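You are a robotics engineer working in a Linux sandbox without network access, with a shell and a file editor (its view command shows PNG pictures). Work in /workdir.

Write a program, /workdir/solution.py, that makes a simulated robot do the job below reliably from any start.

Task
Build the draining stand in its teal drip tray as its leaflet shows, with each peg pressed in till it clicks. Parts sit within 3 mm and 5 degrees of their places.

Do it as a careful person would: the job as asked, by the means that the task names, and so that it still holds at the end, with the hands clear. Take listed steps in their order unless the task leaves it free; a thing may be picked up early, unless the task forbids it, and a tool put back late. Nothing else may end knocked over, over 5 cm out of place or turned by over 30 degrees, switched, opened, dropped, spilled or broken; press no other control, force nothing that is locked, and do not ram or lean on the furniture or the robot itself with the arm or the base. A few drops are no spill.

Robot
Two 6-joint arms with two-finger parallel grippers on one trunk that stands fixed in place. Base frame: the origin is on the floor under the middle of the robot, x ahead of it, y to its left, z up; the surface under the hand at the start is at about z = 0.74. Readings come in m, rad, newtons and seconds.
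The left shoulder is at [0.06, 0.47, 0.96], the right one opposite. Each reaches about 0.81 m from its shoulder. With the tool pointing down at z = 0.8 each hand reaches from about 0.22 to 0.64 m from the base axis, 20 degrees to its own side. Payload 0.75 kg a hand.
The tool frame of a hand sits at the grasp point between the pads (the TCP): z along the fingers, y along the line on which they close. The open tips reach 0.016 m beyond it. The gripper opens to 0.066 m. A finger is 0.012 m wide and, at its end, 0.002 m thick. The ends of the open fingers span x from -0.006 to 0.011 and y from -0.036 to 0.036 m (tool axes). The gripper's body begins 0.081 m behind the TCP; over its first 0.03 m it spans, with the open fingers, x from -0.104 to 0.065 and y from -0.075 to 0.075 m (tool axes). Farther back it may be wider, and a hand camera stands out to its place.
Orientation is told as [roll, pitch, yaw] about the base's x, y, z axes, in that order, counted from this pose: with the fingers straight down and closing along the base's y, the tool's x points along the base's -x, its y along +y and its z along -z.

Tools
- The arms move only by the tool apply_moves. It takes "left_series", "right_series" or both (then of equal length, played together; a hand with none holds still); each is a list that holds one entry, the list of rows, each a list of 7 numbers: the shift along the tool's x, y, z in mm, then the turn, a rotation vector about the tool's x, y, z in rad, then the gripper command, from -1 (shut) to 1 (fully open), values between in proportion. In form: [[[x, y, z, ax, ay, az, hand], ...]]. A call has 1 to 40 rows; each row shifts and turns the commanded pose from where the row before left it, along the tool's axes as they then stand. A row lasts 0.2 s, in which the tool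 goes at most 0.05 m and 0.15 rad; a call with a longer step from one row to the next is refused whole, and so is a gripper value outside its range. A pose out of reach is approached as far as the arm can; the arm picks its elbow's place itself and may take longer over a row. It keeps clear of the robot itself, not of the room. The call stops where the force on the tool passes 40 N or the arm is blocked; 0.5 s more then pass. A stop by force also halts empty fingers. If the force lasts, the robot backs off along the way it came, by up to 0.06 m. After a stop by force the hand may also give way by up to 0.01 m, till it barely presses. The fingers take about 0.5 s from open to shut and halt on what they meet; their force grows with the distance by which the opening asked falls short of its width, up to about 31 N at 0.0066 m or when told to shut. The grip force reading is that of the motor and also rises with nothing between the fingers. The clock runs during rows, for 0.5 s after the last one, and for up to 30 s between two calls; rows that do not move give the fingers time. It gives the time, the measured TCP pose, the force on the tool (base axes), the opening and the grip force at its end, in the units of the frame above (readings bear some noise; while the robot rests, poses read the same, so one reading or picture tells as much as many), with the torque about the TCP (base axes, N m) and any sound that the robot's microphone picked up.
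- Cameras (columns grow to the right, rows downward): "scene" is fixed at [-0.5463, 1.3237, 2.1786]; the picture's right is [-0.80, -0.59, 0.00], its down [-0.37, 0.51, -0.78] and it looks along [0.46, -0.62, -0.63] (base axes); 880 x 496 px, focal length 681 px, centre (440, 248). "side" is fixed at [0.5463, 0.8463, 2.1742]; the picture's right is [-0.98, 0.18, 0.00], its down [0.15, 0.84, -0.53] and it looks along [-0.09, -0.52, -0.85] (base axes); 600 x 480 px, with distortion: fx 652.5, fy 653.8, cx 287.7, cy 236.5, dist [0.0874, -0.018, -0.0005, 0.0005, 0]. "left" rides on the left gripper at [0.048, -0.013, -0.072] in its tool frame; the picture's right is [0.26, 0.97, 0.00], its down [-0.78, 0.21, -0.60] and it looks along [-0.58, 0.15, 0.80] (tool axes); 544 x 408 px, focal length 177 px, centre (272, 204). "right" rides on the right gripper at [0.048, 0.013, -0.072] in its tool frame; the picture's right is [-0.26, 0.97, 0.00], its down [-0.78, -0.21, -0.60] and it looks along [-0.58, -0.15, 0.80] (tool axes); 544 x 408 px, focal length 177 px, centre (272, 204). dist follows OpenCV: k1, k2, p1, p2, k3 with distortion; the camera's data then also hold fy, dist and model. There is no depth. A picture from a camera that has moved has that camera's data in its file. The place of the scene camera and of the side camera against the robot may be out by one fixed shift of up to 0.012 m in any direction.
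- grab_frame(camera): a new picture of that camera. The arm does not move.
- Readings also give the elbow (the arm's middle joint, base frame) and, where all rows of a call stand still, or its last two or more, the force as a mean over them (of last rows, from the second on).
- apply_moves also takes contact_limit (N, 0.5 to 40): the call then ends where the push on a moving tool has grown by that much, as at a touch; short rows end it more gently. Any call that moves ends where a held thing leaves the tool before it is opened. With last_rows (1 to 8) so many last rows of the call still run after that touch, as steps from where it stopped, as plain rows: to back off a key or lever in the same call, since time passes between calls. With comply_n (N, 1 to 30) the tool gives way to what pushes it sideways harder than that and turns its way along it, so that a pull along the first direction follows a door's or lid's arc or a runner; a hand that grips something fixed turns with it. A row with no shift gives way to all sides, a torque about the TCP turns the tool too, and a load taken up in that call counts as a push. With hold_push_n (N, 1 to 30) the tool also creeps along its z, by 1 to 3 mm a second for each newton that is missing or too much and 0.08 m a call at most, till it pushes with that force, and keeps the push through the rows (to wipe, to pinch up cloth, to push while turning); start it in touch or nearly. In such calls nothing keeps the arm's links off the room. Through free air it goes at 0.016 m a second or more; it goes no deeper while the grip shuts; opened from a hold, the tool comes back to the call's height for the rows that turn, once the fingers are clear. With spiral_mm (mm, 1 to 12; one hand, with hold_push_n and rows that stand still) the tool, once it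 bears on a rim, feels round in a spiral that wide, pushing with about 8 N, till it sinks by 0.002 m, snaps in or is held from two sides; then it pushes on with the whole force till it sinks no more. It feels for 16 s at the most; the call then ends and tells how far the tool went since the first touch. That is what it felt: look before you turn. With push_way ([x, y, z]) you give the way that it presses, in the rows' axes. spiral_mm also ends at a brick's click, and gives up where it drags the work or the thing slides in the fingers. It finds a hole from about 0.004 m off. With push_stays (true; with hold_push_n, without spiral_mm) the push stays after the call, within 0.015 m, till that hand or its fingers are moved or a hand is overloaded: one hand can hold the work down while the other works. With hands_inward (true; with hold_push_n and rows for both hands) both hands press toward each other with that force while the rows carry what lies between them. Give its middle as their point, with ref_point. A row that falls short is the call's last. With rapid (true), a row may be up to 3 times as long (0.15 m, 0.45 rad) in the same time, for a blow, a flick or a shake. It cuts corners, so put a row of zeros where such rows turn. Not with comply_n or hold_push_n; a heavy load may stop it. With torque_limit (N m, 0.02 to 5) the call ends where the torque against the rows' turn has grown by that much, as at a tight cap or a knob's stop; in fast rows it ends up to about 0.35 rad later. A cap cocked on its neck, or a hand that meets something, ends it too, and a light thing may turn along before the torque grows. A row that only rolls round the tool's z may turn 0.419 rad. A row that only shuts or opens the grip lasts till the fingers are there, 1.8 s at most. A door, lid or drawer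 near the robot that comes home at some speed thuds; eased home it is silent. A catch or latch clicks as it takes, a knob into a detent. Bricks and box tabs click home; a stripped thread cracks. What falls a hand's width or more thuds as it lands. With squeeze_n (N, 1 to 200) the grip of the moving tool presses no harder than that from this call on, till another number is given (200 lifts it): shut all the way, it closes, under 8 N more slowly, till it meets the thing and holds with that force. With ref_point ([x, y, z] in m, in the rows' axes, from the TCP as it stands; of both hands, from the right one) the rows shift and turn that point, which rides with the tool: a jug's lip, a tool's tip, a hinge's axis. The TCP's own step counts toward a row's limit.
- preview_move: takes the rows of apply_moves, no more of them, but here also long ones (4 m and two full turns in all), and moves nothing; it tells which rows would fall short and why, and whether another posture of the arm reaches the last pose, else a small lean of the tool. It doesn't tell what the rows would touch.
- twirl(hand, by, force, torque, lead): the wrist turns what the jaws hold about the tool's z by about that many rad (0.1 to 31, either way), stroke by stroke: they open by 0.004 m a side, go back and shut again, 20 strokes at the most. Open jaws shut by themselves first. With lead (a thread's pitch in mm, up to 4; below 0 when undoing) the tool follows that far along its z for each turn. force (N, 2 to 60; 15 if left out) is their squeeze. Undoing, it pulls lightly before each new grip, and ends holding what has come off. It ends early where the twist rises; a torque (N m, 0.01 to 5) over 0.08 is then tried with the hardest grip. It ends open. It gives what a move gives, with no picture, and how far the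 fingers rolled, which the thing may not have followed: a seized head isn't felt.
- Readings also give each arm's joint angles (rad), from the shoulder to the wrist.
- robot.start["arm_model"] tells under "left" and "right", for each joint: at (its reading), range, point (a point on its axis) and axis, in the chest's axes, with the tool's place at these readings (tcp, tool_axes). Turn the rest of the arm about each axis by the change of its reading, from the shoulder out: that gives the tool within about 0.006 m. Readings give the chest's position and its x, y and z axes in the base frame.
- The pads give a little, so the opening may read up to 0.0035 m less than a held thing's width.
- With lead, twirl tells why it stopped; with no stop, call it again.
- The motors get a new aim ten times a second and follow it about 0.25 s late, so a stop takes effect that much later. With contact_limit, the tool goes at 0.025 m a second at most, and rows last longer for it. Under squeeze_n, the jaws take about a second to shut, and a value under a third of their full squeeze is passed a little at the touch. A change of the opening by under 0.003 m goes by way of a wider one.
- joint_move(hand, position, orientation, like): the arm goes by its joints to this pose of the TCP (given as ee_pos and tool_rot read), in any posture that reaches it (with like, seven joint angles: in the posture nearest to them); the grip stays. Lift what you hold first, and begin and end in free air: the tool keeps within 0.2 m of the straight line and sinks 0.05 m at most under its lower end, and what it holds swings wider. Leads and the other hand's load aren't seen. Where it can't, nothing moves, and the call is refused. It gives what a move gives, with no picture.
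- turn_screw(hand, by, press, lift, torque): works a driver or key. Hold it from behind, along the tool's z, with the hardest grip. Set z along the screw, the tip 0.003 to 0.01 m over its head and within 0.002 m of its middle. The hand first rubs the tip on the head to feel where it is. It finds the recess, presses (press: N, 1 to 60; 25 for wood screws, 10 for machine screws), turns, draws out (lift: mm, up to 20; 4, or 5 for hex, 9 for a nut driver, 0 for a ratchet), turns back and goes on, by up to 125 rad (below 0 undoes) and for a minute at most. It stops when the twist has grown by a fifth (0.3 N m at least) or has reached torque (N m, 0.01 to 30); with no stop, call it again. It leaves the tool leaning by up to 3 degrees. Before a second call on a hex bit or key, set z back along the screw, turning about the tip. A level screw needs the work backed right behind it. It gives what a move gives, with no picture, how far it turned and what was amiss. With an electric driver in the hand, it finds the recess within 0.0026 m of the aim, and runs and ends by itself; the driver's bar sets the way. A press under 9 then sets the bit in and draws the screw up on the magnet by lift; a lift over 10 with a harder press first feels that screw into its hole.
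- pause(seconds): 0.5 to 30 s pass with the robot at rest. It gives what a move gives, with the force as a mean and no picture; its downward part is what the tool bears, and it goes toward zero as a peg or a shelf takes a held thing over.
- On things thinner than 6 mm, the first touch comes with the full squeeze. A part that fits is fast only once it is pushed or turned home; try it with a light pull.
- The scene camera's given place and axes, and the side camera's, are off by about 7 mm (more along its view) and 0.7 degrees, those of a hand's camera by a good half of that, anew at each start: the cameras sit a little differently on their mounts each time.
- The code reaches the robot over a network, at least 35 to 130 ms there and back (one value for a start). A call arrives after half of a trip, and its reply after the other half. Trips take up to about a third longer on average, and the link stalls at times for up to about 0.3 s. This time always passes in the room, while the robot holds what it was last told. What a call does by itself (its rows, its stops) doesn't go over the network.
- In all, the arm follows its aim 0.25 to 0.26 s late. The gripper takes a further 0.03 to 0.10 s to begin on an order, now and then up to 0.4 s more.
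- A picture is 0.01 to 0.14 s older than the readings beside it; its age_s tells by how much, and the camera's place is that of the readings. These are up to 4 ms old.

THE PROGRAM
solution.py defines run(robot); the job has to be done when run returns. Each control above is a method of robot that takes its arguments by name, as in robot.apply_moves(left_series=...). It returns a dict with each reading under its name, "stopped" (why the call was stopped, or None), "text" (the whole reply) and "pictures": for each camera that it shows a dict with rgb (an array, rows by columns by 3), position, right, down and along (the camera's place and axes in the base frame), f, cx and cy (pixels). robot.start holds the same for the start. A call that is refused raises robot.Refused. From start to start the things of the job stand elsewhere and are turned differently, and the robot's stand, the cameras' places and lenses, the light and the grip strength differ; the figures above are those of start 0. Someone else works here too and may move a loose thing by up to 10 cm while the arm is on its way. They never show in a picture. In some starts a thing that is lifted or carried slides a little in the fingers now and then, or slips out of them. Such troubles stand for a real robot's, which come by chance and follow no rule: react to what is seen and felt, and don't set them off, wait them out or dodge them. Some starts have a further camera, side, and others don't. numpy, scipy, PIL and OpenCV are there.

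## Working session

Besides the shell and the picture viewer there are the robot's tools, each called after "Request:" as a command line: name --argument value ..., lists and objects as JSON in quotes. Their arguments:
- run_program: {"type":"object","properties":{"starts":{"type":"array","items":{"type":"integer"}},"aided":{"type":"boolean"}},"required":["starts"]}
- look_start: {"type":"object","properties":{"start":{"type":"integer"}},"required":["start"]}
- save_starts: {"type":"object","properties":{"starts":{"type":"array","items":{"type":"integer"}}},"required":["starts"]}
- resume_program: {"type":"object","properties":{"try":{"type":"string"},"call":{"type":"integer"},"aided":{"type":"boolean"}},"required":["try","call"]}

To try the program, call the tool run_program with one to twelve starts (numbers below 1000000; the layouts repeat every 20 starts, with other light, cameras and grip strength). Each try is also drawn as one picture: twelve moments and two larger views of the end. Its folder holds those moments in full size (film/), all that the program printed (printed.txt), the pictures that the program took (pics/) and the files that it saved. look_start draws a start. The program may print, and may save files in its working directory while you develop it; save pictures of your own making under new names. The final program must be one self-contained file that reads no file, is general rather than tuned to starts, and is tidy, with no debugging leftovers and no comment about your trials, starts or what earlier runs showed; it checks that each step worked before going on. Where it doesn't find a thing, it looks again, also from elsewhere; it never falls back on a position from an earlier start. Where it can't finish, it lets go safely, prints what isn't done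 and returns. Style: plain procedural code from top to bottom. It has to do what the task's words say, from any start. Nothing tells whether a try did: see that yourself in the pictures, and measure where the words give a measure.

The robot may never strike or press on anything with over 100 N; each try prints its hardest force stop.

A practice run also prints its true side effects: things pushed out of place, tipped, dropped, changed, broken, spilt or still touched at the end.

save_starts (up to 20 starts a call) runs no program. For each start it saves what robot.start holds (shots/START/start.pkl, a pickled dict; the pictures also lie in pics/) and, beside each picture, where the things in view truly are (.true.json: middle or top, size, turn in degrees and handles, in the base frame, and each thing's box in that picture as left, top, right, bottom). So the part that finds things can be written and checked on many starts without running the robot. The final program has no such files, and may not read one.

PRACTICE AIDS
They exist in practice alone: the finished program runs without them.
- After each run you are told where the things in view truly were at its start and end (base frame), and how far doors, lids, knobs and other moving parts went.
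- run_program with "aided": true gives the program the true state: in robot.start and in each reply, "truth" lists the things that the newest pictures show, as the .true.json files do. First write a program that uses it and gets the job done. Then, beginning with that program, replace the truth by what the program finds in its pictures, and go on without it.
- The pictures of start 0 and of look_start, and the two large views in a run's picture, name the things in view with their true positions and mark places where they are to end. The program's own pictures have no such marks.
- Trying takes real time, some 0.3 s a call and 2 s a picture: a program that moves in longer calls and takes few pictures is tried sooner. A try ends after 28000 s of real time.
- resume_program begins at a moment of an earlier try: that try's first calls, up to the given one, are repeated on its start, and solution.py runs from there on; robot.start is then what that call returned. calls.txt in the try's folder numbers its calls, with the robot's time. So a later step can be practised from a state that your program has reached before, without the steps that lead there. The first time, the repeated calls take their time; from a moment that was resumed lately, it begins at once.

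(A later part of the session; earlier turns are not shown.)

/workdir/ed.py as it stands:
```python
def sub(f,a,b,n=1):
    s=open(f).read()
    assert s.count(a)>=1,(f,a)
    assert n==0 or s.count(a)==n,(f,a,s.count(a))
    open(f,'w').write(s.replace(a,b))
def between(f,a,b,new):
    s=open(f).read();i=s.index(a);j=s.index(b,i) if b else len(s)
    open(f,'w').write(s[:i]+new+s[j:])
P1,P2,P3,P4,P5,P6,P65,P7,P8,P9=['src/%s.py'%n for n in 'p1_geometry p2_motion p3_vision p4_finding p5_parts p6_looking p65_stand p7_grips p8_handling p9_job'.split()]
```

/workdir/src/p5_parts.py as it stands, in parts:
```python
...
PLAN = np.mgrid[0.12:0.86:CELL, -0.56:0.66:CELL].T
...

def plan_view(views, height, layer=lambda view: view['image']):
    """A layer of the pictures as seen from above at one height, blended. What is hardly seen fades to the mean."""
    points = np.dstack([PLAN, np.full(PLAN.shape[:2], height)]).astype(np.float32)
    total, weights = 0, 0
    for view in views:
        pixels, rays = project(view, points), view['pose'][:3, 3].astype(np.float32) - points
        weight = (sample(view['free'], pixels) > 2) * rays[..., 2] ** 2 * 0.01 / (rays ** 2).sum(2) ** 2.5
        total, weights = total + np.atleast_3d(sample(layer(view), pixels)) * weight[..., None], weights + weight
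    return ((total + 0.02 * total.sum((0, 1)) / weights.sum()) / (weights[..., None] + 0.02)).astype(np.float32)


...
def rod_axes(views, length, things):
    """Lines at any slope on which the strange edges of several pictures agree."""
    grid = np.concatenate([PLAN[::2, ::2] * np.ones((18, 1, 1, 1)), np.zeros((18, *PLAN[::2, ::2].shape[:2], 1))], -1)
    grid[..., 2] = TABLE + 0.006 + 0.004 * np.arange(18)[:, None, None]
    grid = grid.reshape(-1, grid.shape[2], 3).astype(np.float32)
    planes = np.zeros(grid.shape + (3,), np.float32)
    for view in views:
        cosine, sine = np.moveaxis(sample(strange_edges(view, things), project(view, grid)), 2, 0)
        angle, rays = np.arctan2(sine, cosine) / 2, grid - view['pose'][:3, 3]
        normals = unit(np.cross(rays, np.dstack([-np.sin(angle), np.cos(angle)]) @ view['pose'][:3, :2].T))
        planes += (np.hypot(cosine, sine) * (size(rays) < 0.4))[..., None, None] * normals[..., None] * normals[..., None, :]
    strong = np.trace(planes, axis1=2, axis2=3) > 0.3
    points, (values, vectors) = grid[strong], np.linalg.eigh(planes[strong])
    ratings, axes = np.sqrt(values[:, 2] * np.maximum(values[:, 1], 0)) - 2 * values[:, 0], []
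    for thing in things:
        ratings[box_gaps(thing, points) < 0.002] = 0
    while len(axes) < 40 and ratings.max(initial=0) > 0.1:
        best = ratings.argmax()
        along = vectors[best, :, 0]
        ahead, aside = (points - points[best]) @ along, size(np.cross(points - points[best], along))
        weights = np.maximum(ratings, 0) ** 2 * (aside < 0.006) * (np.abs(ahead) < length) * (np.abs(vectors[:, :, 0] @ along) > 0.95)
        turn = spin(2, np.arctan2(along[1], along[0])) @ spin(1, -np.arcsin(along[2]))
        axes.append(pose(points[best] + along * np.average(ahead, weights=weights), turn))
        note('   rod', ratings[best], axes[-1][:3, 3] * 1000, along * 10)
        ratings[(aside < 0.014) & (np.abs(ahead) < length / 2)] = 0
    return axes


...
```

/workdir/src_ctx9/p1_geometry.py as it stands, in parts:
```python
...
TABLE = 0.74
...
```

```bash
cd /workdir && cat src/p7_grips.py src/p9_job.py rec.py
```

```text
# ---------------------------------------------------------------- choosing grips

PAD = np.array([0.0025, 0, 0.008])
SPARE = 0.012
GRIP = np.dtype([('pose', float, (4, 4)), ('width', float), ('cost', float)])


def tip_reach(lean):
    """How far the fingertips reach below the middle of the pads when the hand leans."""
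    return 0.008 * np.cos(lean) + 0.0065 * abs(np.sin(lean))


def bar_grips(length, height, notches, holes, **_):
    offsets = np.arange(-0.08, 0.081, 0.02) if holes else (-0.081, -0.031, 0.031, 0.081)
    for face in range(4):
        half, width = (WIDTH / 2, height) if face % 2 else (height / 2, WIDTH)
        tips = 0.020 if holes and face % 2 == 0 else 0.016
        for offset in offsets:
            for lean in np.radians(np.arange(-40, 41, 10)):
                at_pads = pose((offset, 0, half - tips + tip_reach(lean)), spin(1, lean) @ DOWN)
                yield pose(turn=spin(0, face * np.pi / 2)) @ at_pads, width, (offset / 0.09) ** 2 + (lean / 0.9) ** 2


def peg_grips(length):
    for depth in np.arange(0.012, length - TENON - 0.008, 0.012):
        for lean in np.radians([0, -10, -20, -30, -45, -60, -90, 10, 60, 90]):
            aside = np.sign(lean) * (tip_reach(np.pi / 2 - abs(lean)) - 0.0045) * (abs(lean) > 0.7)
            at_pads = pose((aside, 0, length - depth), spin(1, lean) @ DOWN)
            yield at_pads, 2 * PEG_RADIUS, ((depth - 0.030) / 0.04) ** 2 + ((lean + 0.4) / 0.8) ** 2 + 0.5 * (lean > 0)


def all_grips(kind):
    """The ways to hold a part: the tool's pose in the part's axes, the width gripped and a cost."""
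    grips = np.array(list(bar_grips(**BARS[kind]) if kind in BARS else peg_grips(PEGS[kind])), GRIP)
    grips['pose'] = grips['pose'] @ pose(-PAD)
    gaps = box_gaps(dict(kind=kind, pose=np.eye(4)), carry(grips['pose'], PALM[:, :3])) - PALM[:, 3]
    return grips[gaps.min(1) > 0.006]


def fingertip(turn):
    """The point of the shut fingers that is lowest when the tool is turned so."""
    return pose((0.0025 - 0.0055 * np.clip(turn[2, 0] / 0.14, -1, 1), 0, 0.016))


def peg_presses(length):
    for lean in np.radians([0, -10, -20, -30, -45, 10, 20, 30]):
        turn = spin(1, lean) @ DOWN
        yield pose((0, 0, length), turn) @ inverse(fingertip(turn)), 0.0, (lean / 0.5) ** 2


GRIPS = {kind: all_grips(kind) for kind in (*BARS, *PEGS)}
PRESSES = {kind: np.array(list(peg_presses(length)), GRIP) for kind, length in PEGS.items()}


def like_turns(kind, count=24):
    """The turns that leave a part looking the same."""
    return pose(turn=spin(2, np.linspace(0, 2 * np.pi, count if kind in PEGS else 2, endpoint=False)))


def poor_sight(arm, tools, peg, others):
    """For each pose of the tool, a cost if the camera would see this peg along its rail, or its tip behind another peg."""
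    eyes, shares = (tools @ eye_in_tool(arm))[:, None, :3, 3], np.linspace(0.2, 0.9, 8)[:, None]
    line = eyes * shares + carry(peg['pose'], TENON * UP) * (1 - shares)
    along = unit((eyes[:, 0] - peg['pose'][:3, 3])[:, :2]) @ WORLD['tray']['pose'][:2, 0]
    return 0.5 * along ** 8 + 1.2 * (sum(box_gaps(other, line).min(1) < 0.008 for other in others if other['kind'] in PEGS) > 0)


def rate_rest(arm, thing, grips, others):
    """For each grip on a thing at rest, the cost and the tool's pose, in the best of the like turns."""
    tools = thing['pose'] @ like_turns(thing['kind'])[:, None] @ grips['pose']
    q = joints_for(arm, tools)
    ease = np.minimum(room(q), room(joints_for(arm, shifted(tools, RISE * UP))) + 0.03)
    gaps = np.zeros(ease.shape)
    for width in set(grips['width']):
        test = (ease > 0.02) & (grips['width'] == width) & (tools[..., 2, 2] < -0.4)
        if test.any():
            gaps[test] = np.min([room_gaps(shifted(tools[test], rise * UP), hand_balls(width + SPARE), others)
                                 for rise in (0, RISE / 3, RISE)], 0)
    costs = grips['cost'] + np.exp(-np.abs(ease) / 0.1) + 0.1 * q[..., 3] ** 2 + 2 * np.exp(-np.abs(gaps) / 0.003)
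    costs += np.exp((0.6 - q[..., 2]) / 0.25) + WORLD['chance'].uniform(0, 0.5 * WORLD['setbacks'], costs.shape)
    costs[gaps < 0.0005] = np.inf
    if thing['kind'] in PEGS and thing['pose'][2, 3] > PEG_FOOT + 0.015:
        costs[gaps > 0] += poor_sight(arm, tools[gaps > 0], thing, others)
    best = costs.argmin(0), np.arange(len(grips))
    return costs[best], tools[best]


def meeting_poses(kind):
    """Poses of a part in the free air between the two shoulders."""
    chance = np.random.default_rng(0)
    middles = chance.uniform((0.30, -0.08, 0.92), (0.44, 0.08, 1.0), (4000, 3))
    turns = Rotation.from_quat(chance.normal(size=(4000, 4))).as_matrix()
    poses = pose(middles, turns) @ pose(-np.mean(SHAPES[kind]['bounds'], 0))
    poses = poses[np.abs(turns[:, 2, 0]) < (0.4 if kind in BARS else 1)][:1200]
    return poses[room_gaps(poses, load_balls(kind, np.eye(4)), WORLD['things']) >= AMPLE]


def rate_handover(giver, kind, given, taken):
    """For each pair of grips, the cost of a handover, the part's pose for it and the taker's grip on it."""
    meetings = meeting_poses(kind)
    taken = (like_turns(kind, 4)[:, None] @ taken['pose']).reshape(-1, 4, 4), len(taken)
    eases = []
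    for arm, grips in ((giver, given['pose']), (partner(giver), taken[0])):
        tools = meetings @ grips[:, None]
        q = joints_for(arm, tools)
        ease = np.minimum(np.minimum(room(q), 0.35), 0.5 * (-0.3 - tools[..., 2, 2])) - 0.04 * q[..., 3] ** 2
        eases.append(ease.astype(np.float32))
    balls = hand_balls(0.034, FINGER_BALLS)
    centres = carry(taken[0], balls[:, :3])
    costs, where = [], []
    for grip, ease in zip(given['pose'], eases[0]):
        both = np.minimum(ease, eases[1])
        gaps = ball_gaps(centres, balls[:, 3], carry(grip, balls[:, :3]), balls[:, 3])
        cost = 1 + np.exp(-np.abs(both.max(1)) / 0.1) + 2 * np.exp(-np.abs(gaps) / 0.015)
        costs.append(np.where((both.max(1) > 0.05) & (gaps > 0.008), cost, np.inf))
        where.append(both.argmax(1))
    costs, where = np.array(costs), np.array(where)
    best = costs.reshape(len(given), -1, taken[1]).argmin(1) * taken[1] + np.arange(taken[1])
    return np.take_along_axis(costs, best, 1), meetings[np.take_along_axis(where, best, 1)], taken[0][best]


def cheapest(costs, count):
    order = np.argsort(costs)[:count]
    return order[np.isfinite(costs[order])]


def blocked(part, target):
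    """Whether some loose part lies where this one is to be set down."""
    line = np.vstack([load_balls(part['kind'], shifted(target, rise * UP))[:, :3] for rise in (0, 0.025)])
    return any(box_gaps(other, line).min() < 0.011 for other in things_but(part) if other['kind'] in GRIPS and 'slot' not in other)


def rate_onward(arm, part, grips, target, handovers):
    """For each grip, the least cost of bringing the part to the target, and the handover to begin with, if any."""
    costs = rate_rest(arm, dict(part, pose=target), grips, things_but(part))[0] + (np.inf if blocked(part, target) else 0)
    firsts = [None] * len(grips)
    if handovers and len(grips):
        next_grips = GRIPS[part['kind']]
        onward = rate_onward(partner(arm), part, next_grips, target, handovers - 1)[0]
        best = cheapest(onward, 40)
        if len(best):
            ways, meetings, taken = rate_handover(arm, part['kind'], grips, next_grips[best])
            ways += onward[best]
            for i, j in enumerate(ways.argmin(1)):
                if ways[i, j] < costs[i]:
                    costs[i], firsts[i] = ways[i, j], (meetings[i, j], taken[i, j], next_grips['width'][best[j]])
    return costs, firsts


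def plan_pick(parts):
    """The cheapest pick, as part, arm, the tool's pose and the width gripped. A peg's grip should also serve
    for the other holes that it may have to try."""
    for handovers in range(3):
        plans = [(np.inf,)]
        for part in parts:
            grips = GRIPS[part['kind']]
            for arm in ARMS.values():
                costs, tools = rate_rest(arm, part, grips, things_but(part))
                best = cheapest(costs, 40)
                if len(best):
                    onward = np.array([rate_onward(arm, part, grips[best], target, handovers)[0]
                                       for target in targets_for(part).values()])
                    total = costs[best] + onward.min(0)
                    fallback = np.minimum(onward, 6).max(0) * (part['kind'] in PEGS)
                    i = np.argmin(total + fallback)
                    plans.append((total[i], part, arm, tools[best[i]], grips['width'][best[i]]))
        cost, *plan = min(plans, key=lambda plan: plan[0])
        if cost < (2.5, np.inf, np.inf)[handovers]:
            note('PLAN', plan[0]['kind'], plan[0].get('number'), plan[1]['hand'], 'cost', cost, 'handovers', handovers)
            return plan
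    raise Trouble('no hand can bring a %s to its place' % parts[0]['kind'])


# ---------------------------------------------------------------- finding things, and finding them again

def look_over(points, count):
    """Pictures of the points, taken by the nearer arms from above all that may stand on the table."""
    views = []
    for arm in ARMS.values():
        near = points[size(points - arm['shoulder']) < size(points - partner(arm)['shoulder']) + 0.1]
        if len(near) > 0.3 * len(points):
            park(partner(arm))
            views += survey(arm, near, max(3, round(count * len(near) / len(points))), 0.925)
    return views


def around(thing, reach):
    x, y, _ = middle(thing)
    return table_points((max(x - reach, 0.22), min(x + reach, 0.72)), (max(y - reach, -0.52), min(y + reach, 0.6)))


def find_tray_again():
    tray = WORLD['tray']
    views = look_over(around(tray, 0.2), 5)
    fits = []
    for guess in filter(None, (dict(tray), spot_tray(views))):
        set_tray(nearest_like(tray, guess['pose']))
        fits.append(fit(tray, views, (0.015, 0.015, 0.001, 0.002, 0.002, 0.08), (12, 8, 4, 2, 2), WORLD['things'], seated_bars()))
    set_tray(max(fits, key=lambda found: found['met'])['pose'])
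    see_stand(views)
    tray['doubted'] = False


def locate(views):
    """Finds in the pictures what is lost: pegs that stand in the holder or in a hole, and parts that lie about."""
    def wanted():
        return [part['kind'] for part in WORLD['lost']]

    def take(found):
        for each in found:
            alike = [part for part in WORLD['lost'] if part['kind'] == each['kind']]
            part = min(alike, key=lambda part: size(middle(part) - middle(each)) if 'pose' in part else 9)
            part.update(pose=each['pose'], sunk=each.get('sunk'))
            WORLD['lost'] = [other for other in WORLD['lost'] if other is not part]
            WORLD['things'].append(part)
            note('FOUND', part['kind'], middle(part) * 1000, 'met', each['met'], 'up', part['pose'][2, :3] * 10)
            if part['sunk'] and hole_under(part) is not None:
                settle(part, hole_under(part))

    if any(kind in PEGS for kind in wanted()):
        holes = [shifted(slot_pose(slot), 0.003 * UP) for kind in set(wanted()) & set(PEGS) for slot in free_slots(kind)
                 if SLOTS[slot]['on'][0] in placed()]
        take(find_standing_pegs(views, wanted(), WORLD['things'], holes))
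    if wanted():
        take(find_lying(views, wanted(), WORLD['things']))


def number_pegs():
    """Numbers the pegs row by row toward the long ones, and notes where their holder stands."""
    pegs = [thing for thing in WORLD['things'] if thing['kind'] in PEGS]
    feet = np.array([peg['pose'][:2, 3] for peg in pegs])
    centre = feet.mean(0)
    along = np.linalg.svd(feet - centre)[2][0]
    along *= np.sign(sum((foot - centre) @ along for foot, peg in zip(feet, pegs) if peg['kind'] == 'long peg'))
    order = np.argsort((feet - centre) @ (along + 0.4 * along[::-1] * (1, -1)))
    for number, i in enumerate(order):
        pegs[i]['number'] = number
    WORLD['things'].append(dict(kind='holder', pose=flat_pose(*centre, TABLE, np.arctan2(along[1], along[0]))))


def find_lost():
    """Looks for what is lost round where it was last and, if that has failed, all over the table."""
    part = WORLD['lost'][0]
    near = 'pose' in part and WORLD['streak'] % 3 != 2
    points = around(part, 0.2) if near else table_points((0.22, 0.72), (-0.52, 0.6))
    views = look_over(points, 7 if near else 16)
    if near and size(middle(part) - middle(WORLD['tray'])) < 0.2:
        see_stand(views)
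    locate(views)
    if any(other is part for other in WORLD['lost']):
        raise Trouble('the %s is not found' % part['kind'])


def find_load(arm):
    """Looks at the held part anew and, if that has failed, with the tray behind it."""
    arm['hold'] = squared(arm['load'], arm['hold'])
    views = survey(arm, around(WORLD['tray'], 0.05), 1, 0.93) if WORLD['streak'] > 1 else []
    see_load(arm, views[0] if views else look(arm))


def get_ready():
    """Finds the tray, measures the arms on it and looks over the table."""
    robot, platform = WORLD['robot'], dict(kind='platform', pose=pose((0, 0, TABLE)))
    unseen = [dict(kind='unseen back', pose=pose((0.62, 0, TABLE), spin(1, 0.3))), dict(kind='unseen side', pose=platform['pose'])]
    WORLD['things'] = [platform, *unseen]
    tray = spot_tray([make_view(robot.grab_frame(camera=name)['pictures'][name]) for name in robot.start['pictures']])
    tray = tray or spot_tray(look_over(table_points((0.22, 0.72), (-0.4, 0.4)), 6))
    if tray is None:
        raise Trouble('the tray is not found')
    unseen[0]['pose'][0, 3] = corners(tray)[:, 0].max() + 0.04
    WORLD['things'].append(tray)
    views = calibrate(tray)
    if tray['pose'][:3, 1] @ (tray['pose'][:3, 3] - ARMS['right']['shoulder']) < 0:
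        tray['pose'] = tray['pose'] @ pose(turn=spin(2, np.pi))
    views += survey(ARMS['right'], table_points((0.24, 0.68), (-0.48, -0.05)), 6, 0.9)
    park(ARMS['right'])
    views += survey(ARMS['left'], table_points((0.22, 0.70), (-0.1, 0.58)), 10)
    WORLD.update(tray=tray, things=[platform, tray, find_leaflet(views) or unseen[0]],
                 lost=[dict(kind=slot['kind'], tried=[]) for slot in SLOTS])
    locate(views)


# ---------------------------------------------------------------- the job

def next_step():
    """Does whatever is due next, going by what is known of the table."""
    if 'tray' not in WORLD:
        return get_ready()
    kind = SLOTS[unfinished()[0]]['kind']
    loaded = [arm for arm in ARMS.values() if arm['load']]
    unchecked = [part for part in placed().values() if part.get('unchecked')]
    unpressed = [part for slot, part in placed().items() if slot in unfinished()]
    if WORLD['tray'].get('doubted'):
        find_tray_again()
    elif loaded and WORLD['streak'] > 3:
        put_down(loaded[0])
    elif loaded:
        if WORLD['streak']:
            find_load(loaded[0])
        arm, slot = bring(loaded[0], targets_for(loaded[0]['load']))
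        (place_peg if SLOTS[slot]['kind'] in PEGS else place_bar)(arm, slot)
    elif WORLD['lost']:
        find_lost()
    elif not any(thing['kind'] == 'holder' for thing in WORLD['things']):
        number_pegs()
    elif unchecked:
        check_bar(unchecked[0], look_over(around(unchecked[0], 0.1), 3))
    elif unpressed:
        press_home(unpressed[0])
    else:
        parts = [thing for thing in WORLD['things'] if thing['kind'] == kind and 'slot' not in thing]
        if kind in PEGS:
            parts = [sorted(parts, key=lambda peg: peg['number'])[WORLD['setbacks'] // 3 % len(parts)]]
        pick(*plan_pick(parts))


def recover():
    """Brings both hands to a safe state after a step has failed. A peg that may stick in a hole is left there."""
    feel_loads()
    for arm in ARMS.values():
        if arm['load'] and arm['load']['kind'] in PEGS and hole_under(arm['load']) is not None:
            arm['load']['clicked'] = WORLD['click']
            release(arm, hole_under(arm['load']))
        elif not arm['load'] and arm['opening'] > 0.005:
            set_grip(arm, (arm['grip'] + 1) * WIDEST / 2)
    for arm in sorted(ARMS.values(), key=lambda arm: arm['load'] is not None):
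        back_off(arm)


def put_down(arm):
    """Sets the held part down where it was first picked up or, failing that, straight below."""
    part = arm['load']
    over_home = attempt(lambda: bring(arm, {'home': part['home']}))
    for arm in ARMS.values():
        if arm['load']:
            tools = shifted(tool_pose(arm), np.arange(0, 0.3, 0.005)[:, None] * -UP)
            clear = np.cumprod(clearance(arm, joints_for(arm, tools)) > 0.005)
            glide(arm, tools[max(clear.sum() - 1, 0)])
            goal = nearest_like(part, part['home']) if over_home else shifted(part['pose'], -0.06 * UP)
            lower(arm, goal, arm['hold'], (0.002, 0.002, 0))
            let_go(arm)
            back_off(arm)
            lose(part)


def attempt(step):
    """Tells whether a step went through; if not, prints why."""
    try:
        step()
        return True
    except (Trouble, WORLD['robot'].Refused) as trouble:
        print('Setback:', trouble)
        return False


def inspect():
    """Looks at the stand from a few places and prints what is not seen in its place."""
    views = look_over(around(WORLD['tray'], 0.12), 4)
    tray = see_stand(views)
    for slot, part in placed().items():
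        found = fit_resting(part, views, things_but(part))
        note('FINAL', slot, misfit(found, tray @ SLOTS[slot]['seat']) * 1000)
        if found['met'] < 0.4 or misfit(found, tray @ SLOTS[slot]['seat']) > 0.005:
            print('A %s is not seen in its place.' % part['kind'])


def run(robot):
    WORLD.clear()
    WORLD.update(robot=robot, chance=np.random.default_rng(1), things=[], lost=[], click=False, setbacks=0, streak=0)
    ARMS.update({hand: new_arm(robot.start, hand) for hand in HANDS})
    work()


def work():
    for _ in range(150):
        left = len(unfinished())
        if left == 0 or WORLD['setbacks'] > 14:
            break
        if attempt(next_step):
            WORLD.update(streak=0, setbacks=0 if len(unfinished()) < left else WORLD['setbacks'])
        else:
            WORLD.update(streak=WORLD['streak'] + 1, setbacks=WORLD['setbacks'] + 1)
            attempt(recover) or attempt(recover)
    for arm in ARMS.values():
        if arm['load']:
            attempt(lambda: put_down(arm))
    if unfinished():
        print('Not done:', ', '.join(SLOTS[slot]['kind'] for slot in unfinished()))
    elif attempt(inspect):
        print('The stand is built, and every peg has clicked.')
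    for arm in ARMS.values():
        attempt(lambda: park(arm))


# ---- development only
import pickle, time, traceback, base64, sys, zlib
np.set_printoptions(linewidth=220, suppress=True, precision=1)
LOG, NOTES = [], []
CAP, MAXSET = 2400, 12
class Capped(Exception): pass
def note(*a):
    NOTES.append(' '.join(['[%d]' % (len(LOG) - 1)] + [str(np.round(x, 2) if isinstance(x, (float, np.floating)) else x) for x in a]))
_print = print
def print(*a):
    note('PRINT', *a); _print('[%d]' % (len(LOG) - 1), *[str(x)[:160] if 'Traceback' not in str(x) else str(x)[-500:] for x in a], flush=True)
def blob():
    return zlib.compress(pickle.dumps((ARMS, {k: v for k, v in WORLD.items() if k not in ('robot', 'views')})), 1)
def slim(o):
    return dict(o, pictures={k: dict(p, rgb=None) for k, p in o.get('pictures', {}).items()})
class Rec:
    def __init__(s, robot):
        s.r = robot; LOG.append(('start', {}, robot.start)); s.start = robot.start; s.Refused = robot.Refused
    def __getattr__(s, n):
        f = getattr(s.r, n)
        def g(**k):
            if LOG[-1][2].get('time_s', 0) - s.start['time_s'] > CAP or sum('Setback' in x for x in NOTES) > MAXSET: raise Capped()
            b = blob()
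            o = f(**k)
            LOG.append((n, dict(k, blob=b), slim(o)))
            if n == 'apply_moves':
                x = [l for l in o['text'].split('\n') if not l.startswith(('left_', 'right_', 'chest', 'time_s')) and 'joints allow' not in l and 'truth' not in l[:8]]
                if x: (note if x == ['heard: snap'] else print)('REPLY', x)
            return o
        return g
def restore(robot):
    arms, world = pickle.loads(zlib.decompress(base64.b64decode(STATE)))
    ARMS.update(arms); WORLD.update(world, robot=robot)
    for a in ARMS.values(): take_reading(a, robot.start)
_run = run
def run(robot):
    t0, w0 = time.process_time(), time.time()
    try: _run(Rec(robot))
    except Capped: print('CAPPED', unfinished())
    except Exception: print(traceback.format_exc())
    finally:
        LOG.append(('end', dict(blob=blob()), {}))
        pickle.dump(LOG, open('log.pkl', 'wb'))
        open('notes.txt', 'w').write('\n'.join(NOTES) + '\n')
        print('sim %.0f' % max(l[2].get('time_s', 0) for l in LOG), 'cpu %.0f wall %.0f calls %d pictures %d' % (time.process_time() - t0, time.time() - w0, len(LOG), sum(l[0] == 'grab_frame' for l in LOG)))
```

```bash
cd /workdir && cat src/p8_handling.py; cat ed.py mock.py t11.py
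```

```text
# ---------------------------------------------------------------- watching parts

BAR_IN_HAND = (0.002, 0.0007, 0.002, 0.015, 0.022, 0.008)
PEG_IN_HAND = (0.0001, 0.0007, 0.001, 0.004, 0.04, 0.006)
SLIDES = np.array([(x, 0, z, 0, turn, 0) for x in range(-3, 4) for z in range(-4, 5) for turn in range(-4, 5)])
ON_TABLE = (0.006, 0.006, 0.002, 0.004, 0.004, 0.03)
AT_REST = (0.005, 0.005, 0.002, 0.008, 0.012, 0.02)
IN_PLACE = (0.001, 0.001, 0.0005, 0.002, 0.002, 0.006)


def see_stand(views):
    """Measures anew where the tray stands, together with the bars in it."""
    found = fit(WORLD['tray'], views, ON_TABLE, (6, 4, 2, 2), WORLD['things'], seated_bars())
    note('stand', found['met'], found['marks'], difference(WORLD['tray']['pose'], found['pose']) * 1000)
    if found['met'] < 0.45 or found['marks'] < 12:
        WORLD['tray']['doubted'] = True
        raise Trouble('the tray is not where it was')
    set_tray(found['pose'])
    return found['pose']


def see_slot(slot, view):
    """Where this picture shows a slot to be, going by the tray and by the bars that the slot rests on."""
    tray = see_stand([view])
    target, shifts = tray @ SLOTS[slot]['seat'], []
    for below in SLOTS[slot]['on']:
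        bar = placed()[below]
        found = fit(dict(bar, pose=tray @ bar['seat']), [view], IN_PLACE, (3, 2, 2), things_but(bar))
        contact = carry(target, (POCKETS[below] if bar['kind'] == 'bearer' else 0, 0, 0))
        shifts.append(carry(found['pose'] @ inverse(nearest_like(bar, tray @ SLOTS[below]['seat'])), contact) - contact)
    if shifts:
        note('supports', *np.array(shifts) * 1000)
        skew = (shifts[-1] - shifts[0]) @ target[:3, 1] / (POCKETS[1] - POCKETS[0])
        target = shifted(target @ pose(turn=spin(2, skew)), np.mean(shifts, 0))
    return target


def fit_resting(part, views, others):
    if part.get('sunk'):
        return fit_standing(part, views, others)
    centre = pose(carry(inverse(part['pose']), middle(part)))
    return fit(part, views, spread_about(centre, spread_of(part, AT_REST)), (6, 4, 2, 2), others)


def see_part(part, views):
    """Measures anew where a part is. One that is not seen is lost, unless a hand holds it; there it may have swung."""
    holders, others = [arm for arm in ARMS.values() if arm['load'] is part], things_but(part)
    poses = [part['pose']] + [tool_pose(arm) @ pose(PAD, spin(1, turn)) @ pose(-PAD) @ arm['hold']
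                              for arm in holders for turn in (-0.14, -0.07, 0.07, 0.14)]
    found = max((fit_resting(dict(part, pose=T), views, others) for T in poses), key=merit)
    last = fit_resting(dict(part, pose=found['pose']), views[-1:], others) if len(views) > 1 else found
    if last['marks'] >= 20 and last['met'] > found['met'] + 0.25:
        found = last
    note('part', found['met'], found['marks'], last['met'], difference(part['pose'], found['pose']) * 1000)
    if found['met'] < 0.5 or found['marks'] < 8 or last['met'] < 0.4 and last['marks'] >= 20:
        if not holders:
            lose(part)
        raise Trouble('the %s is not where it was' % part['kind'])
    part['pose'] = found['pose']
    for arm in holders:
        arm['hold'] = inverse(tool_pose(arm)) @ part['pose']


def see_load(arm, view, sunk=None):
    """Measures how the held part sits in the fingers, where it may have slid or swung."""
    load, tool = arm['load'], tool_pose(arm, view['q'])
    is_peg = load['kind'] in PEGS
    along = arm['hold'][:3, 2 if is_peg else 0]
    between_pads = pose(PAD, spin(1, np.arctan2(along[0], along[2])))
    pads, fits = tool @ between_pads, []
    distances = np.abs(SLIDES) @ (3 if is_peg else 1, 0, 1, 0, 1, 0)
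    for far, enough in enumerate((0.8, 0.62, 0.55, 0.5, 0.4)):
        for step in SLIDES[distances == far] * (0.004, 0, 0.004, 0, 0.07, 0):
            guess = dict(load, pose=moved(pads, step) @ inverse(between_pads) @ arm['hold'], sunk=sunk)
            spread = spread_about(inverse(guess['pose']) @ pads, PEG_IN_HAND if is_peg else BAR_IN_HAND)
            found = fit(guess, [view], spread, (4, 2, 2) if is_peg else (6, 3, 2), things_but(load))
            fits.append((found['met'] * min(1, found['marks'] / 15) - 0.03 * far, found))
        rating, found = max(fits, key=lambda each: each[0])
        if rating > enough:
            note('load', far, found['met'], found['marks'], difference(arm['hold'], inverse(tool) @ found['pose']) * 1000)
            arm['hold'], load['pose'] = inverse(tool) @ found['pose'], found['pose']
            return
    raise Trouble('the %s is not seen in the hand' % load['kind'])


# ---------------------------------------------------------------- picking and handing over

def squared(part, hold):
    """The hold once the pads have drawn the part to their middle and lie flat on it."""
    if part['kind'] in PEGS:
        across = unit(np.cross(hold[:3, 2], np.cross((0, 1, 0), hold[:3, 2])))
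    else:
        across = max(hold[:3, :3].T, key=lambda axis: abs(axis[1]))
    hold = pose(PAD, rotation(np.cross(across, (0, np.sign(across[1]), 0)))) @ pose(-PAD) @ hold
    return shifted(hold, (0, -hold[1, 3], 0))


def close_on(arm, part, width):
    set_grip(arm, 0)
    note('closed', arm['opening'] * 1000, 'of', width * 1000)
    if not width - 0.005 < arm['opening'] < width + 0.003:
        set_grip(arm, width + SPARE)
        raise Trouble('the fingers missed the ' + part['kind'])
    arm.update(load=part, hold=squared(part, inverse(tool_pose(arm)) @ part['pose']), width=width)
    WORLD['click'] = False


def let_go(arm):
    arm['load'] = None
    set_grip(arm, arm['width'] + 0.008)


def close_in(arm, part, grip, way):
    """Brings the open fingers round a part in stages, and looks at it before and after each."""
    views = [look(arm)]
    see_part(part, views)
    for distance in (0.026, 0):
        glide(arm, shifted(part['pose'] @ grip, distance * way))
        views.append(look(arm))
        see_part(part, views)
    note('miss', difference(part['pose'] @ grip, tool_pose(arm)) * 1000)
    if size((part['pose'] @ grip - tool_pose(arm))[:3, 3]) > 0.008:
        raise Trouble('the fingers did not get round the ' + part['kind'])


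def pick(part, arm, tool, width):
    park(partner(arm))
    set_grip(arm, width + SPARE)
    travel(arm, joints_for(arm, shifted(tool, RISE * UP)))
    close_in(arm, part, inverse(part['pose']) @ tool, UP)
    slot = hole_under(part) if part.get('sunk') == 'hole' else None
    close_on(arm, part, width)
    part.update(home=part.get('home', part['pose']), sunk=None)
    if slot is None or draw_out(arm, slot):
        glide(arm, shifted(tool_pose(arm), RISE * UP))
        see_load(arm, look(arm))


def hand_over(giver, meeting, grip, width):
    taker, part = partner(giver), giver['load']
    park(taker)
    set_grip(taker, width + SPARE)
    travel(giver, joints_for(giver, meeting @ inverse(giver['hold'])))
    see_load(giver, look(giver))
    back = -(part['pose'] @ grip)[:3, 2]
    travel(taker, joints_for(taker, shifted(part['pose'] @ grip, RISE * back)))
    close_in(taker, part, grip, back)
    close_on(taker, part, width)
    let_go(giver)
    glide(giver, moved(tool_pose(giver), (0, 0, -RISE, 0, 0, 0)))
    park(giver)
    see_load(taker, look(taker))


def bring(arm, targets):
    """Carries the held part to a place over the handiest of the targets, by way of the other hand if need be.
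    Tells which arm then holds it, and the target's key."""
    part = arm['load']
    for handovers in (1, 2, 1, 0):
        grip = np.array([(inverse(arm['hold']), arm['width'], 0)], GRIP)
        ways = {key: rate_onward(arm, part, grip, target, handovers) for key, target in targets.items()}
        key = min(ways, key=lambda key: ways[key][0][0])
        (cost,), (first,) = ways[key]
        note('BRING', key, arm['hand'], 'cost', cost, 'handover' if first else 'direct')
        if first:
            hand_over(arm, *first)
            arm = partner(arm)
        elif np.isfinite(cost):
            tool = rate_rest(arm, dict(part, pose=targets[key]), grip, things_but(part))[1][0]
            park(partner(arm))
            travel(arm, joints_for(arm, shifted(tool, RISE * UP)))
            return arm, key
    raise Trouble('the %s cannot be brought to its place' % part['kind'])


# ---------------------------------------------------------------- setting parts in

SWINGS = (0.002, 0.002, 0.003, 0.003, 0.004)


def align(arm, slot, sunk=None):
    """Looks at the held part and at its slot, and tells the pose that the part has to reach."""
    view = look(arm)
    see_load(arm, view, sunk)
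    return nearest_like(arm['load'], see_slot(slot, view))


def land(arm, slot, target, swing):
    """Brings the held part just over its slot, looks again, and lowers it with a wiggle till it bears on something."""
    part = arm['load']
    for _ in range(3):
        glide(arm, shifted(target, (ENTRY[part['kind']] + 0.008) * UP) @ inverse(arm['hold']))
        target = align(arm, slot)
        if size(part['pose'][:2, 2]) < 0.05 and size((part['pose'] - target)[:2, 3]) < 0.005:
            break
    lower(arm, target, arm['hold'], (swing, swing, 0 if part['kind'] in PEGS else 6 * swing))


def release(arm, slot):
    ease_off(arm)
    settle(arm['load'], slot)
    let_go(arm)
    glide(arm, shifted(tool_pose(arm), RISE * UP))


def place_bar(arm, slot):
    """Lowers the held bar into its slot, anew if it seems to have landed on an edge, and lets go."""
    bar, target = arm['load'], align(arm, slot)
    for tries, swing in enumerate(SWINGS):
        land(arm, slot, target, swing)
        target = align(arm, slot)
        note('HEIGHT', difference(target, bar['pose']) * 1000, 'F', bearing(arm))
        if (bar['pose'] - target)[2, 3] < AT_BOTTOM + 0.001 * tries:
            bar['unchecked'] = True
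            return release(arm, slot)
        ease_off(arm)
    raise Trouble('the %s does not go into its place' % bar['kind'])


def check_bar(bar, views):
    """Keeps a bar that was set down as placed only if the pictures show it seated."""
    target = nearest_like(bar, see_stand(views) @ SLOTS[bar['slot']]['seat'])
    slot, bar['unchecked'] = bar.pop('slot'), False
    found = max((fit_resting(dict(bar, pose=T), views, things_but(bar)) for T in (target, bar['pose'])), key=merit)
    note('SEATED', slot, misfit(found, target) * 1000, difference(target, found['pose']) * 1000, found['met'], found['marks'])
    if found['met'] < 0.5:
        lose(bar)
        raise Trouble('the %s is not seen in its place' % bar['kind'])
    bar['pose'] = found['pose']
    if misfit(bar, target) > 0.0045:
        raise Trouble('the %s is not seated' % bar['kind'])
    bar['pose'] = flat_pose(*bar['pose'][:2, 3], slot_pose(slot)[2, 3], heading(bar['pose']))
    settle(bar, slot)


def draw_out(arm, slot):
    """Lifts the held peg a little and tells whether it comes free. If its rail comes along, the peg sticks in its
    hole: it is put back and let go."""
    peg, rail, start = arm['load'], placed()[SLOTS[slot]['on'][0]], tool_pose(arm)
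    hole = pose(carry(inverse(rail['pose']), slot_pose(slot)[:3, 3]))
    glide(arm, shifted(start, 0.009 * UP))
    view, rise = look(arm), (tool_pose(arm) - start)[2, 3]
    stays = fit(rail, [view], IN_PLACE, (4, 2, 2), things_but(rail))
    hanging = [dict(rail, pose=moved(rail['pose'] @ hole, (0, 0, rise, 0, slope, 0)) @ inverse(hole)) for slope in (-0.04, 0, 0.04)]
    hangs = max((fit(guess, [view], spread_about(hole, (0.001, 0.001, 0.001, 0.02, 0.03, 0.01)), (4, 2, 2), things_but(rail))
                 for guess in hanging), key=lambda found: found['met'])
    lifted = (hangs['pose'] @ hole - stays['pose'] @ hole)[2, 3]
    note('DRAW', 'rise', rise * 1000, 'stays', stays['met'], stays['marks'], 'hangs', hangs['met'], hangs['marks'], lifted * 1000)
    if hangs['met'] < stays['met'] + 0.15 or lifted < rise / 2:
        return True
    lower(arm, start @ arm['hold'], arm['hold'], (0.001, 0.001, 0))
    peg['clicked'] = WORLD['click'] or peg['tried'].count(slot) > 1
    release(arm, slot)
    return False


def sighted_level(arm, slot):
    """How high the held peg's tip stands over the bottom of its hole, endless if it is beside the hole,
    and the pose that it has down there."""
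    target = align(arm, slot, 'hole')
    off = (arm['load']['pose'] - target)[:3, 3]
    note('HEIGHT', off * 1000, 'tilt', arm['load']['pose'][:2, 2] * 1000, 'F', bearing(arm), 'click', WORLD['click'])
    return off[2] if size(off[:2]) < 0.011 and off[2] > -0.007 else np.inf, target


def place_peg(arm, slot):
    """Sets the held peg into a hole and presses it, anew if it lands on the rim. It is let go if it clicks or sticks
    halfway, and drawn out again if it has dropped to the bottom without a click."""
    peg, target = arm['load'], align(arm, slot)
    for swing in SWINGS:
        WORLD['click'] = False
        land(arm, slot, target, swing)
        ease_off(arm)
        level, target = sighted_level(arm, slot)
        if level < ON_RIM and not WORLD['click']:
            gripped = carry(inverse(arm['hold']), PAD)[2] * UP
            felt = press(arm, carry(arm['hold'], gripped), carry(target, gripped), 19 if level > AT_BOTTOM else 13)
            if not WORLD['click']:
                level, target = sighted_level(arm, slot)
                level = max(level, felt)
        note('PEG', peg['number'], 'slot', slot, 'level', level * 1000, 'click', WORLD['click'])
        if WORLD['click'] or AT_BOTTOM < level < IN_HOLE:
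            peg['clicked'] = WORLD['click']
            return release(arm, slot)
        if level <= AT_BOTTOM:
            peg['tried'].append(slot)
            if draw_out(arm, slot):
                glide(arm, shifted(tool_pose(arm), RISE * UP))
            return
        glide(arm, shifted(tool_pose(arm), max(0.02 + (target - peg['pose'])[2, 3], 0.008) * UP))
    raise Trouble('the %s does not go into its hole' % peg['kind'])


def press_home(peg):
    """Presses with the fingertips on the head of a peg that stands in a hole. One that lies at the bottom without
    a click, or has withstood three presses, is left to be picked up again."""
    slot, length, ways = peg['slot'], PEGS[peg['kind']], []
    for arm in ARMS.values():
        costs, tools = rate_rest(arm, dict(peg, pose=slot_pose(slot)), PRESSES[peg['kind']], things_but(peg))
        costs += 0.3 * np.abs(joints_for(arm, tools) - arm['q']).sum(1)
        ways.append((costs.min(), arm, tools[costs.argmin()]))
    cost, arm, tool = min(ways, key=lambda way: way[0])
    if not np.isfinite(cost):
        raise Trouble('no hand can press on the ' + peg['kind'])
    park(partner(arm))
    set_grip(arm, 0.03)
    travel(arm, joints_for(arm, shifted(tool, 0.025 * UP)))
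    view, tip = look(arm), fingertip(tool)
    home = carry(see_slot(slot, view), length * UP)
    see_part(peg, [view])
    head = pose((*carry(peg['pose'], length * UP)[:2], home[2]), tool[:3, :3])
    set_grip(arm, 0.003)
    glide(arm, shifted(head, 0.012 * UP) @ inverse(tip))
    WORLD['click'] = False
    level = lower(arm, head, tip, (0, 0, 0))
    peg['presses'] = peg.get('presses', 0) + 1
    hardest = min(19 + 6 * peg['presses'], 34) if level > AT_BOTTOM else 19
    after = press(arm, tip[:3, 3], home, hardest)
    note('PRESSED', peg['number'], 'slot', slot, 'level', level * 1000, after * 1000, 'click', WORLD['click'])
    peg['clicked'] = WORLD['click']
    settle(peg, slot)
    if not peg['clicked'] and after < -AT_BOTTOM:
        lose(peg)
    elif not peg['clicked'] and (after < AT_BOTTOM or peg['presses'] % 3 == 0):
        peg['pose'][2, 3] = slot_pose(slot)[2, 3] + max(after, 0)
        peg['tried'].append(peg.pop('slot'))
    glide(arm, shifted(tool_pose(arm), 0.03 * UP))
def sub(f,a,b,n=1):
    s=open(f).read()
    assert s.count(a)>=1,(f,a)
    assert n==0 or s.count(a)==n,(f,a,s.count(a))
    open(f,'w').write(s.replace(a,b))
def between(f,a,b,new):
    s=open(f).read();i=s.index(a);j=s.index(b,i) if b else len(s)
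    open(f,'w').write(s[:i]+new+s[j:])
P1,P2,P3,P4,P5,P6,P65,P7,P8,P9=['src/%s.py'%n for n in 'p1_geometry p2_motion p3_vision p4_finding p5_parts p6_looking p65_stand p7_grips p8_handling p9_job'.split()]
# kinematic dry run of the whole job with perfect perception: tests planner and control flow
from dev import *
import dev,traceback
G=vars(dev);S=dict(t=0,calls=0,looks=0);OUT=[]
def note(*a):
    if a[0]=='PLAN': OUT.append('| %s%s %s %.1f'%(a[1][0],'' if a[2] is None else a[2],a[3][0].upper(),a[5]))
    if a[0]=='BRING': OUT.append(('>' if a[5]=='handover' else '')+'%s(%.1f)'%(a[1],a[4]))
    if a[0]=='PRESSED': OUT.append('P')
def right(peg,slot):
    h=SLOTS[slot]['hole'];n=peg['number']%4;last=len(BARS[SLOTS[SLOTS[slot]['on'][0]]['kind']]['holes'])-1
    return h==(last-n if S['flip'][SLOTS[slot]['on'][0]] else n)
def play(arm,aims):
    S['t']+=0.2*len(aims)+0.6;S['calls']+=1
    arm['aim']=aims[-1].copy();q=aims[-1]-lag(arm,aims[-1])[0];arm['force']=np.zeros(3);low=None
    T=tool_pose(arm,q)
    if arm['load']:
        P=T@arm['hold']
        for slot in free_slots(arm['load']['kind']):
            d=(P-slot_pose(slot))[:3,3]
            if size(d[:2])<0.02: low=d[2]-(0.0055 if arm['load']['kind'] in PEGS and right(arm['load'],slot) else 0);S['slot']=slot
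    elif arm['opening']<0.005:
        for slot,p in placed().items():
            if p['kind'] in PEGS and not p.get('clicked'):
                d=(T@fingertip(T))[:3,3]-carry(p['pose'],PEGS[p['kind']]*UP)
                if size(d[:2])<0.02: low=d[2]
    if low is not None and low<0:
        q=joints_for(arm,shifted(T,-low*UP));arm['force']=np.array([0,0,-low*500])
        if low<-0.028 and (not arm['load'] or arm['load']['kind'] in PEGS and right(arm['load'],S['slot']) and arm['load']['number']%2): WORLD['click']=True
    arm['q']=q
    if arm['load']: arm['load']['pose']=tool_pose(arm)@arm['hold']
def set_grip(arm,o): arm['opening']=o or S['w'];arm['grip']=2*o/WIDEST-1;S['t']+=1.4
_c=G['close_on']
def close_on(arm,part,w): S['w']=w;_c(arm,part,w)
def look(arm): S['looks']+=1;return dict(q=arm['q'],pose=tool_pose(arm)@eye_in_tool(arm))
def fit(thing,*a,**k): return dict(thing,met=1.0,marks=60)
G.update(note=note,play=play,set_grip=set_grip,close_on=close_on,look=look,fit=fit)
class R: Refused=KeyError
def world(s):
    st=pickle.load(open(f'shots/{s}/start.pkl','rb'))
    for h in HANDS: ARMS[h]=new_arm(st,h)
    th=[]
    for t in truth(s):
        k=[k for k in SHAPES if k in t['name']]
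        if not k: continue
        k=k[0];c=np.array(t['centre']);y=np.radians(t.get('turn',t.get('yaw',0)))
        if any(o['kind']==k and size(middle(o)-c)<0.005 for o in th): continue
        if k=='tray': T=flat_pose(c[0],c[1],TABLE,y)
        elif k in PEGS: T=pose((c[0],c[1],PEG_FOOT))
        elif k in BARS: T=flat_pose(*c,y)@pose(turn=spin(0,np.pi/2*(t['tilt']>45)))@pose((0,0,0.003*(0<t['tilt']<45)))
        else: continue
        th.append(dict(kind=k,pose=T,tried=[],sunk='holder' if k in PEGS else None))
    tray=[t for t in th if t['kind']=='tray'][0]
    if tray['pose'][:3,1]@(tray['pose'][:3,3]-ARMS['right']['shoulder'])<0: tray['pose']=tray['pose']@pose(turn=spin(2,np.pi))
    th.append(dict(kind='leaflet',pose=flat_pose(max(0.62,corners(tray)[:,0].max()+0.03),0,TABLE,0)@pose(turn=spin(1,0.46))))
    th.append(dict(kind='platform', pose=pose((0, 0, TABLE))))
    WORLD.update(things=th,tray=tray,chance=np.random.default_rng(0),robot=R,lost=[],click=False,setbacks=0)
    S.update(t=0,calls=0,looks=0,flip=np.random.default_rng(s).integers(0,2,5));OUT.clear()
if __name__=='__main__':
  for s in map(int,sys.argv[1:]):
    world(s);t0=time.time()
    try: G['work']()
    except Exception: print(traceback.format_exc()[-700:])
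    print(s,'sim %.0f calls %d looks %d cpu %.0f'%(S['t'],S['calls'],S['looks'],time.time()-t0),' '.join(OUT),flush=True)
from dev import *
import dev
dev.note=lambda *a:0
for run in sys.argv[1:] or SURVEYS:
    V=replay(load(run));T=truth(int(run.split('start')[1]));t0=time.time()
    tray=V[-1]['state']['things'][0]
    lf=find_leaflet(V);t1=time.time()
    WORLD.update(tray=tray,things=[tray,lf],lost=[dict(kind=s['kind'],tried=[]) for s in SLOTS])
    locate(V)
    print(run,'leaflet',lf['pose'][:2,3],np.round([np.degrees(heading(lf['pose'])),lf['met']],2),np.round([t1-t0,time.time()-t1],1),'lost',[p['kind'] for p in WORLD['lost']])
    out=[]
    for p in WORLD['things'][2:]:
        t=min(T,key=lambda t:size(middle(p)-t['centre']));e=(middle(p)-t['centre'])*1000
        ok=p['kind'] in t['name'] and size(e)<10
        met=fit(p,best_views(p,V,6),np.full(6,1e-6),(2,),things_but(p))['met']
        out.append('%s%.2f%s%s'%(p['kind'][0],met,'' if p['kind'] in PEGS else '(%.0f/%d)'%(np.degrees(np.arccos(p['pose'][2,2])),t['tilt']),'' if ok else '!!'))
    print('   ',*out)
```

```bash
cd /workdir && python3 - <<'E'
from ed import *
between(P5,"    grid = np.concatenate([PLAN[::2, ::2] * np.ones","    planes = np.zeros(grid.shape","""    grid = np.vstack([level_points(TABLE + height)[::2, ::2] for height in np.arange(0.006, 0.075, 0.004)])
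""")
sub(P5,"""    points = np.dstack([PLAN, np.full(PLAN.shape[:2], height)]).astype(np.float32)
    total, weights = 0, 0
""","""    points, total, weights = level_points(height), 0, 0
""")
sub(P5,"""def plan_view(views, height""","""def level_points(height):
    return np.dstack([PLAN, np.full(PLAN.shape[:2], height)]).astype(np.float32)


def plan_view(views, height""")
E
cat dev.py | head -60; (timeout 500 python3 t11.py > o1.txt 2>&1 &) ; timeout 500 python3 mock.py 1 12 9 4 ; sleep 5; cat o1.txt
```

```text
# offline helpers
import pickle,glob,sys,time
import numpy as np,cv2
np.set_printoptions(linewidth=200,suppress=True,precision=2)
for _f in sorted(glob.glob('/workdir/src/p*.py')): exec(compile(open(_f).read(),_f,'exec'))
import zlib
class Lazy(dict):
    def __getitem__(s,k): return cv2.imread(dict.__getitem__(s,'file'))[...,::-1].copy() if k=='rgb' else dict.__getitem__(s,k)
def load(run):
    L=pickle.load(open(f'/workdir/runs/{run}/log.pkl','rb'))
    fs=sorted((f for f in glob.glob(f'/workdir/runs/{run}/pics/*.png') if not f.split('/')[-1].startswith('000')),key=lambda f:int(f.split('/')[-1].split('_')[0]))
    G=[l for l in L if l[0]=='grab_frame']
    if G and G[0][2]['pictures'][G[0][1]['camera']]['rgb'] is None:
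        for l,f in zip(G,fs[len(fs)-len(G):]): c=l[1]['camera'];l[2]['pictures'][c]=Lazy(l[2]['pictures'][c],file=f)
    return L
def draw(view,things,others=(),sc=2,rot=True,reach=3,crop=None):
    im=np.clip(view['image']*200,0,255).astype(np.uint8)[...,::-1].copy()
    im[(view['free']<=0),2]+=40
    im=cv2.resize(im,None,fx=sc,fy=sc,interpolation=cv2.INTER_CUBIC)
    for t in things:
        P,S=edge_marks(t,view,[o for o in others if o is not t])
        if not len(P): continue
        px,n=edge_pixels(t,view,P)
        f,sh=find_edges(view,S,px,n,reach)
        for p,a,b in zip(px,f,sh):
            c=(0,255,0) if abs(a)<0.9 and b>0.012 else (0,0,255)
            cv2.circle(im,tuple(int(x) for x in np.round(((p+0.5)*sc-0.5)*16)),int(16*max(0.6,sc*0.35)),c,-1,cv2.LINE_AA,4)
    if crop: im=im[int(crop[1]*sc):int(crop[3]*sc),int(crop[0]*sc):int(crop[2]*sc)]
    return im[::-1,::-1].copy() if rot else im
def sheet(ims,cols,out='v/a.png',labels=None):
    h=max(i.shape[0] for i in ims);w=max(i.shape[1] for i in ims);M=np.zeros((-(-len(ims)//cols)*h,cols*w,3),np.uint8)
    for k,i in enumerate(ims):
        i=i.copy()
        if labels: cv2.putText(i,str(labels[k]),(3,14),0,0.5,(0,255,255),1)
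        M[(k//cols)*h:(k//cols)*h+i.shape[0],(k%cols)*w:(k%cols)*w+i.shape[1]]=i
    cv2.imwrite('/workdir/'+out,M)
def views_of(L):
    for h in HANDS: ARMS[h]=new_arm(L[0][2],h)
    V=[]
    for i,(n,k,r) in enumerate(L):
        if n=='grab_frame':
            c=k['camera'];V.append(make_view(r['pictures'][c],ARMS.get(c)));V[-1]['call']=i;V[-1]['tag']=k.get('tag')
        elif 'left_ee_pos' in r:
            for h in HANDS: take_reading(ARMS[h],r)
    return V
import json
def replay(L,first=0,last=None):
    """views of a recorded run, placed with the last errors of the run"""
    for h in HANDS: ARMS[h]=new_arm(L[0][2],h);ARMS[h]['errors']=[l for l in L if l[0]=='apply_moves'][-1][1]['state'][h]['errors']
    V=[]
    for i,(n,k,r) in enumerate(L[:last]):
        if n=='grab_frame':
            if i<first: continue
            c=k['camera'];V.append(make_view(r['pictures'][c],ARMS.get(c)));V[-1].update(call=i,tag=k.get('tag'),state=k['state'])
        elif 'left_ee_pos' in r:
            for h in HANDS: take_reading(ARMS[h],r)
    return V
def truth(s):
    th={}
    for f in glob.glob(f'/workdir/shots/{s%20}/pics/*.true.json'):
Setback: the long peg does not go into its hole
Setback: the long peg does not go into its hole
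Setback: the long peg does not go into its hole
Setback: the long peg does not go into its hole
Setback: 'f'
Setback: 'f'
Setback: 'f'
Setback: 'f'
Setback: 'f'
Setback: 'f'
Setback: 'f'
Setback: 'f'
Setback: 'f'
Setback: 'f'
Setback: 'f'
Not done: long peg, long peg, short peg, short peg, short peg, short peg, short peg, short peg, short peg, short peg
1 sim 1634 calls 506 looks 248 cpu 16 | b L 0.8 0(0.5) | b R 3.0 1(0.6) | p L 0.3 2(0.2) | p L 2.5 >3(1.7) 3(0.2) | c L 0.9 4(0.4) | l8 R 0.3 6(0.1) 6(0.2) 6(0.3) 6(0.3) home(0.2)
Setback: the long peg does not go into its hole
Setback: the long peg does not go into its hole
Setback: the long peg does not go into its hole
Setback: the long peg does not go into its hole
Setback: 'f'
Setback: 'f'
Setback: 'f'
Setback: 'f'
Setback: 'f'
Setback: 'f'
Setback: 'f'
Setback: 'f'
Setback: 'f'
Setback: 'f'
Setback: 'f'
Not done: long peg, long peg, short peg, short peg, short peg, short peg, short peg, short peg, short peg, short peg
12 sim 1708 calls 520 looks 263 cpu 18 | b L 1.6 0(1.0) | b L 3.1 >1(2.8) 1(0.6) | p L 1.8 2(0.8) | p L 5.5 >3(4.4) 3(2.1) | c L 4.7 4(inf) >4(4.4) >4(3.4) 4(1.1) | l8 R 1.1 6(0.4) 6(0.5) 6(0.5) 6(1.1) home(1.0)
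Setback: the long peg does not go into its hole
Setback: the long peg does not go into its hole
Setback: the long peg does not go into its hole
Setback: the long peg does not go into its hole
Setback: 'f'
Setback: 'f'
Setback: 'f'
Setback: 'f'
Setback: 'f'
Setback: 'f'
Setback: 'f'
Setback: 'f'
Setback: 'f'
Setback: 'f'
Setback: 'f'
Not done: long peg, long peg, short peg, short peg, short peg, short peg, short peg, short peg, short peg, short peg
9 sim 1629 calls 517 looks 258 cpu 19 | b L 1.1 0(0.7) | b L 3.7 >1(2.9) 1(1.1) | p L 2.7 >2(1.9) 2(0.1) | p L 2.9 >3(2.2) 3(0.2) | c L 1.0 4(0.4) | l8 R 0.4 5(0.2) 5(0.4) 5(0.2) 5(0.5) home(0.9)
Setback: the long peg does not go into its hole
Setback: the long peg does not go into its hole
Setback: the long peg does not go into its hole
Setback: the long peg does not go into its hole
Setback: 'f'
Setback: 'f'
Setback: 'f'
Setback: 'f'
Setback: 'f'
Setback: 'f'
Setback: 'f'
Setback: 'f'
Setback: 'f'
Setback: 'f'
Setback: 'f'
Not done: long peg, long peg, short peg, short peg, short peg, short peg, short peg, short peg, short peg, short peg
4 sim 1570 calls 505 looks 250 cpu 16 | b R 0.8 1(0.5) | b L 2.0 0(1.4) | p L 2.1 2(1.3) | p L 2.5 >3(2.2) 3(0.2) | c L 3.0 >4(2.6) 4(0.6) | l8 R 0.3 6(0.1) 6(0.3) 6(0.3) 6(0.2) home(0.1)
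```

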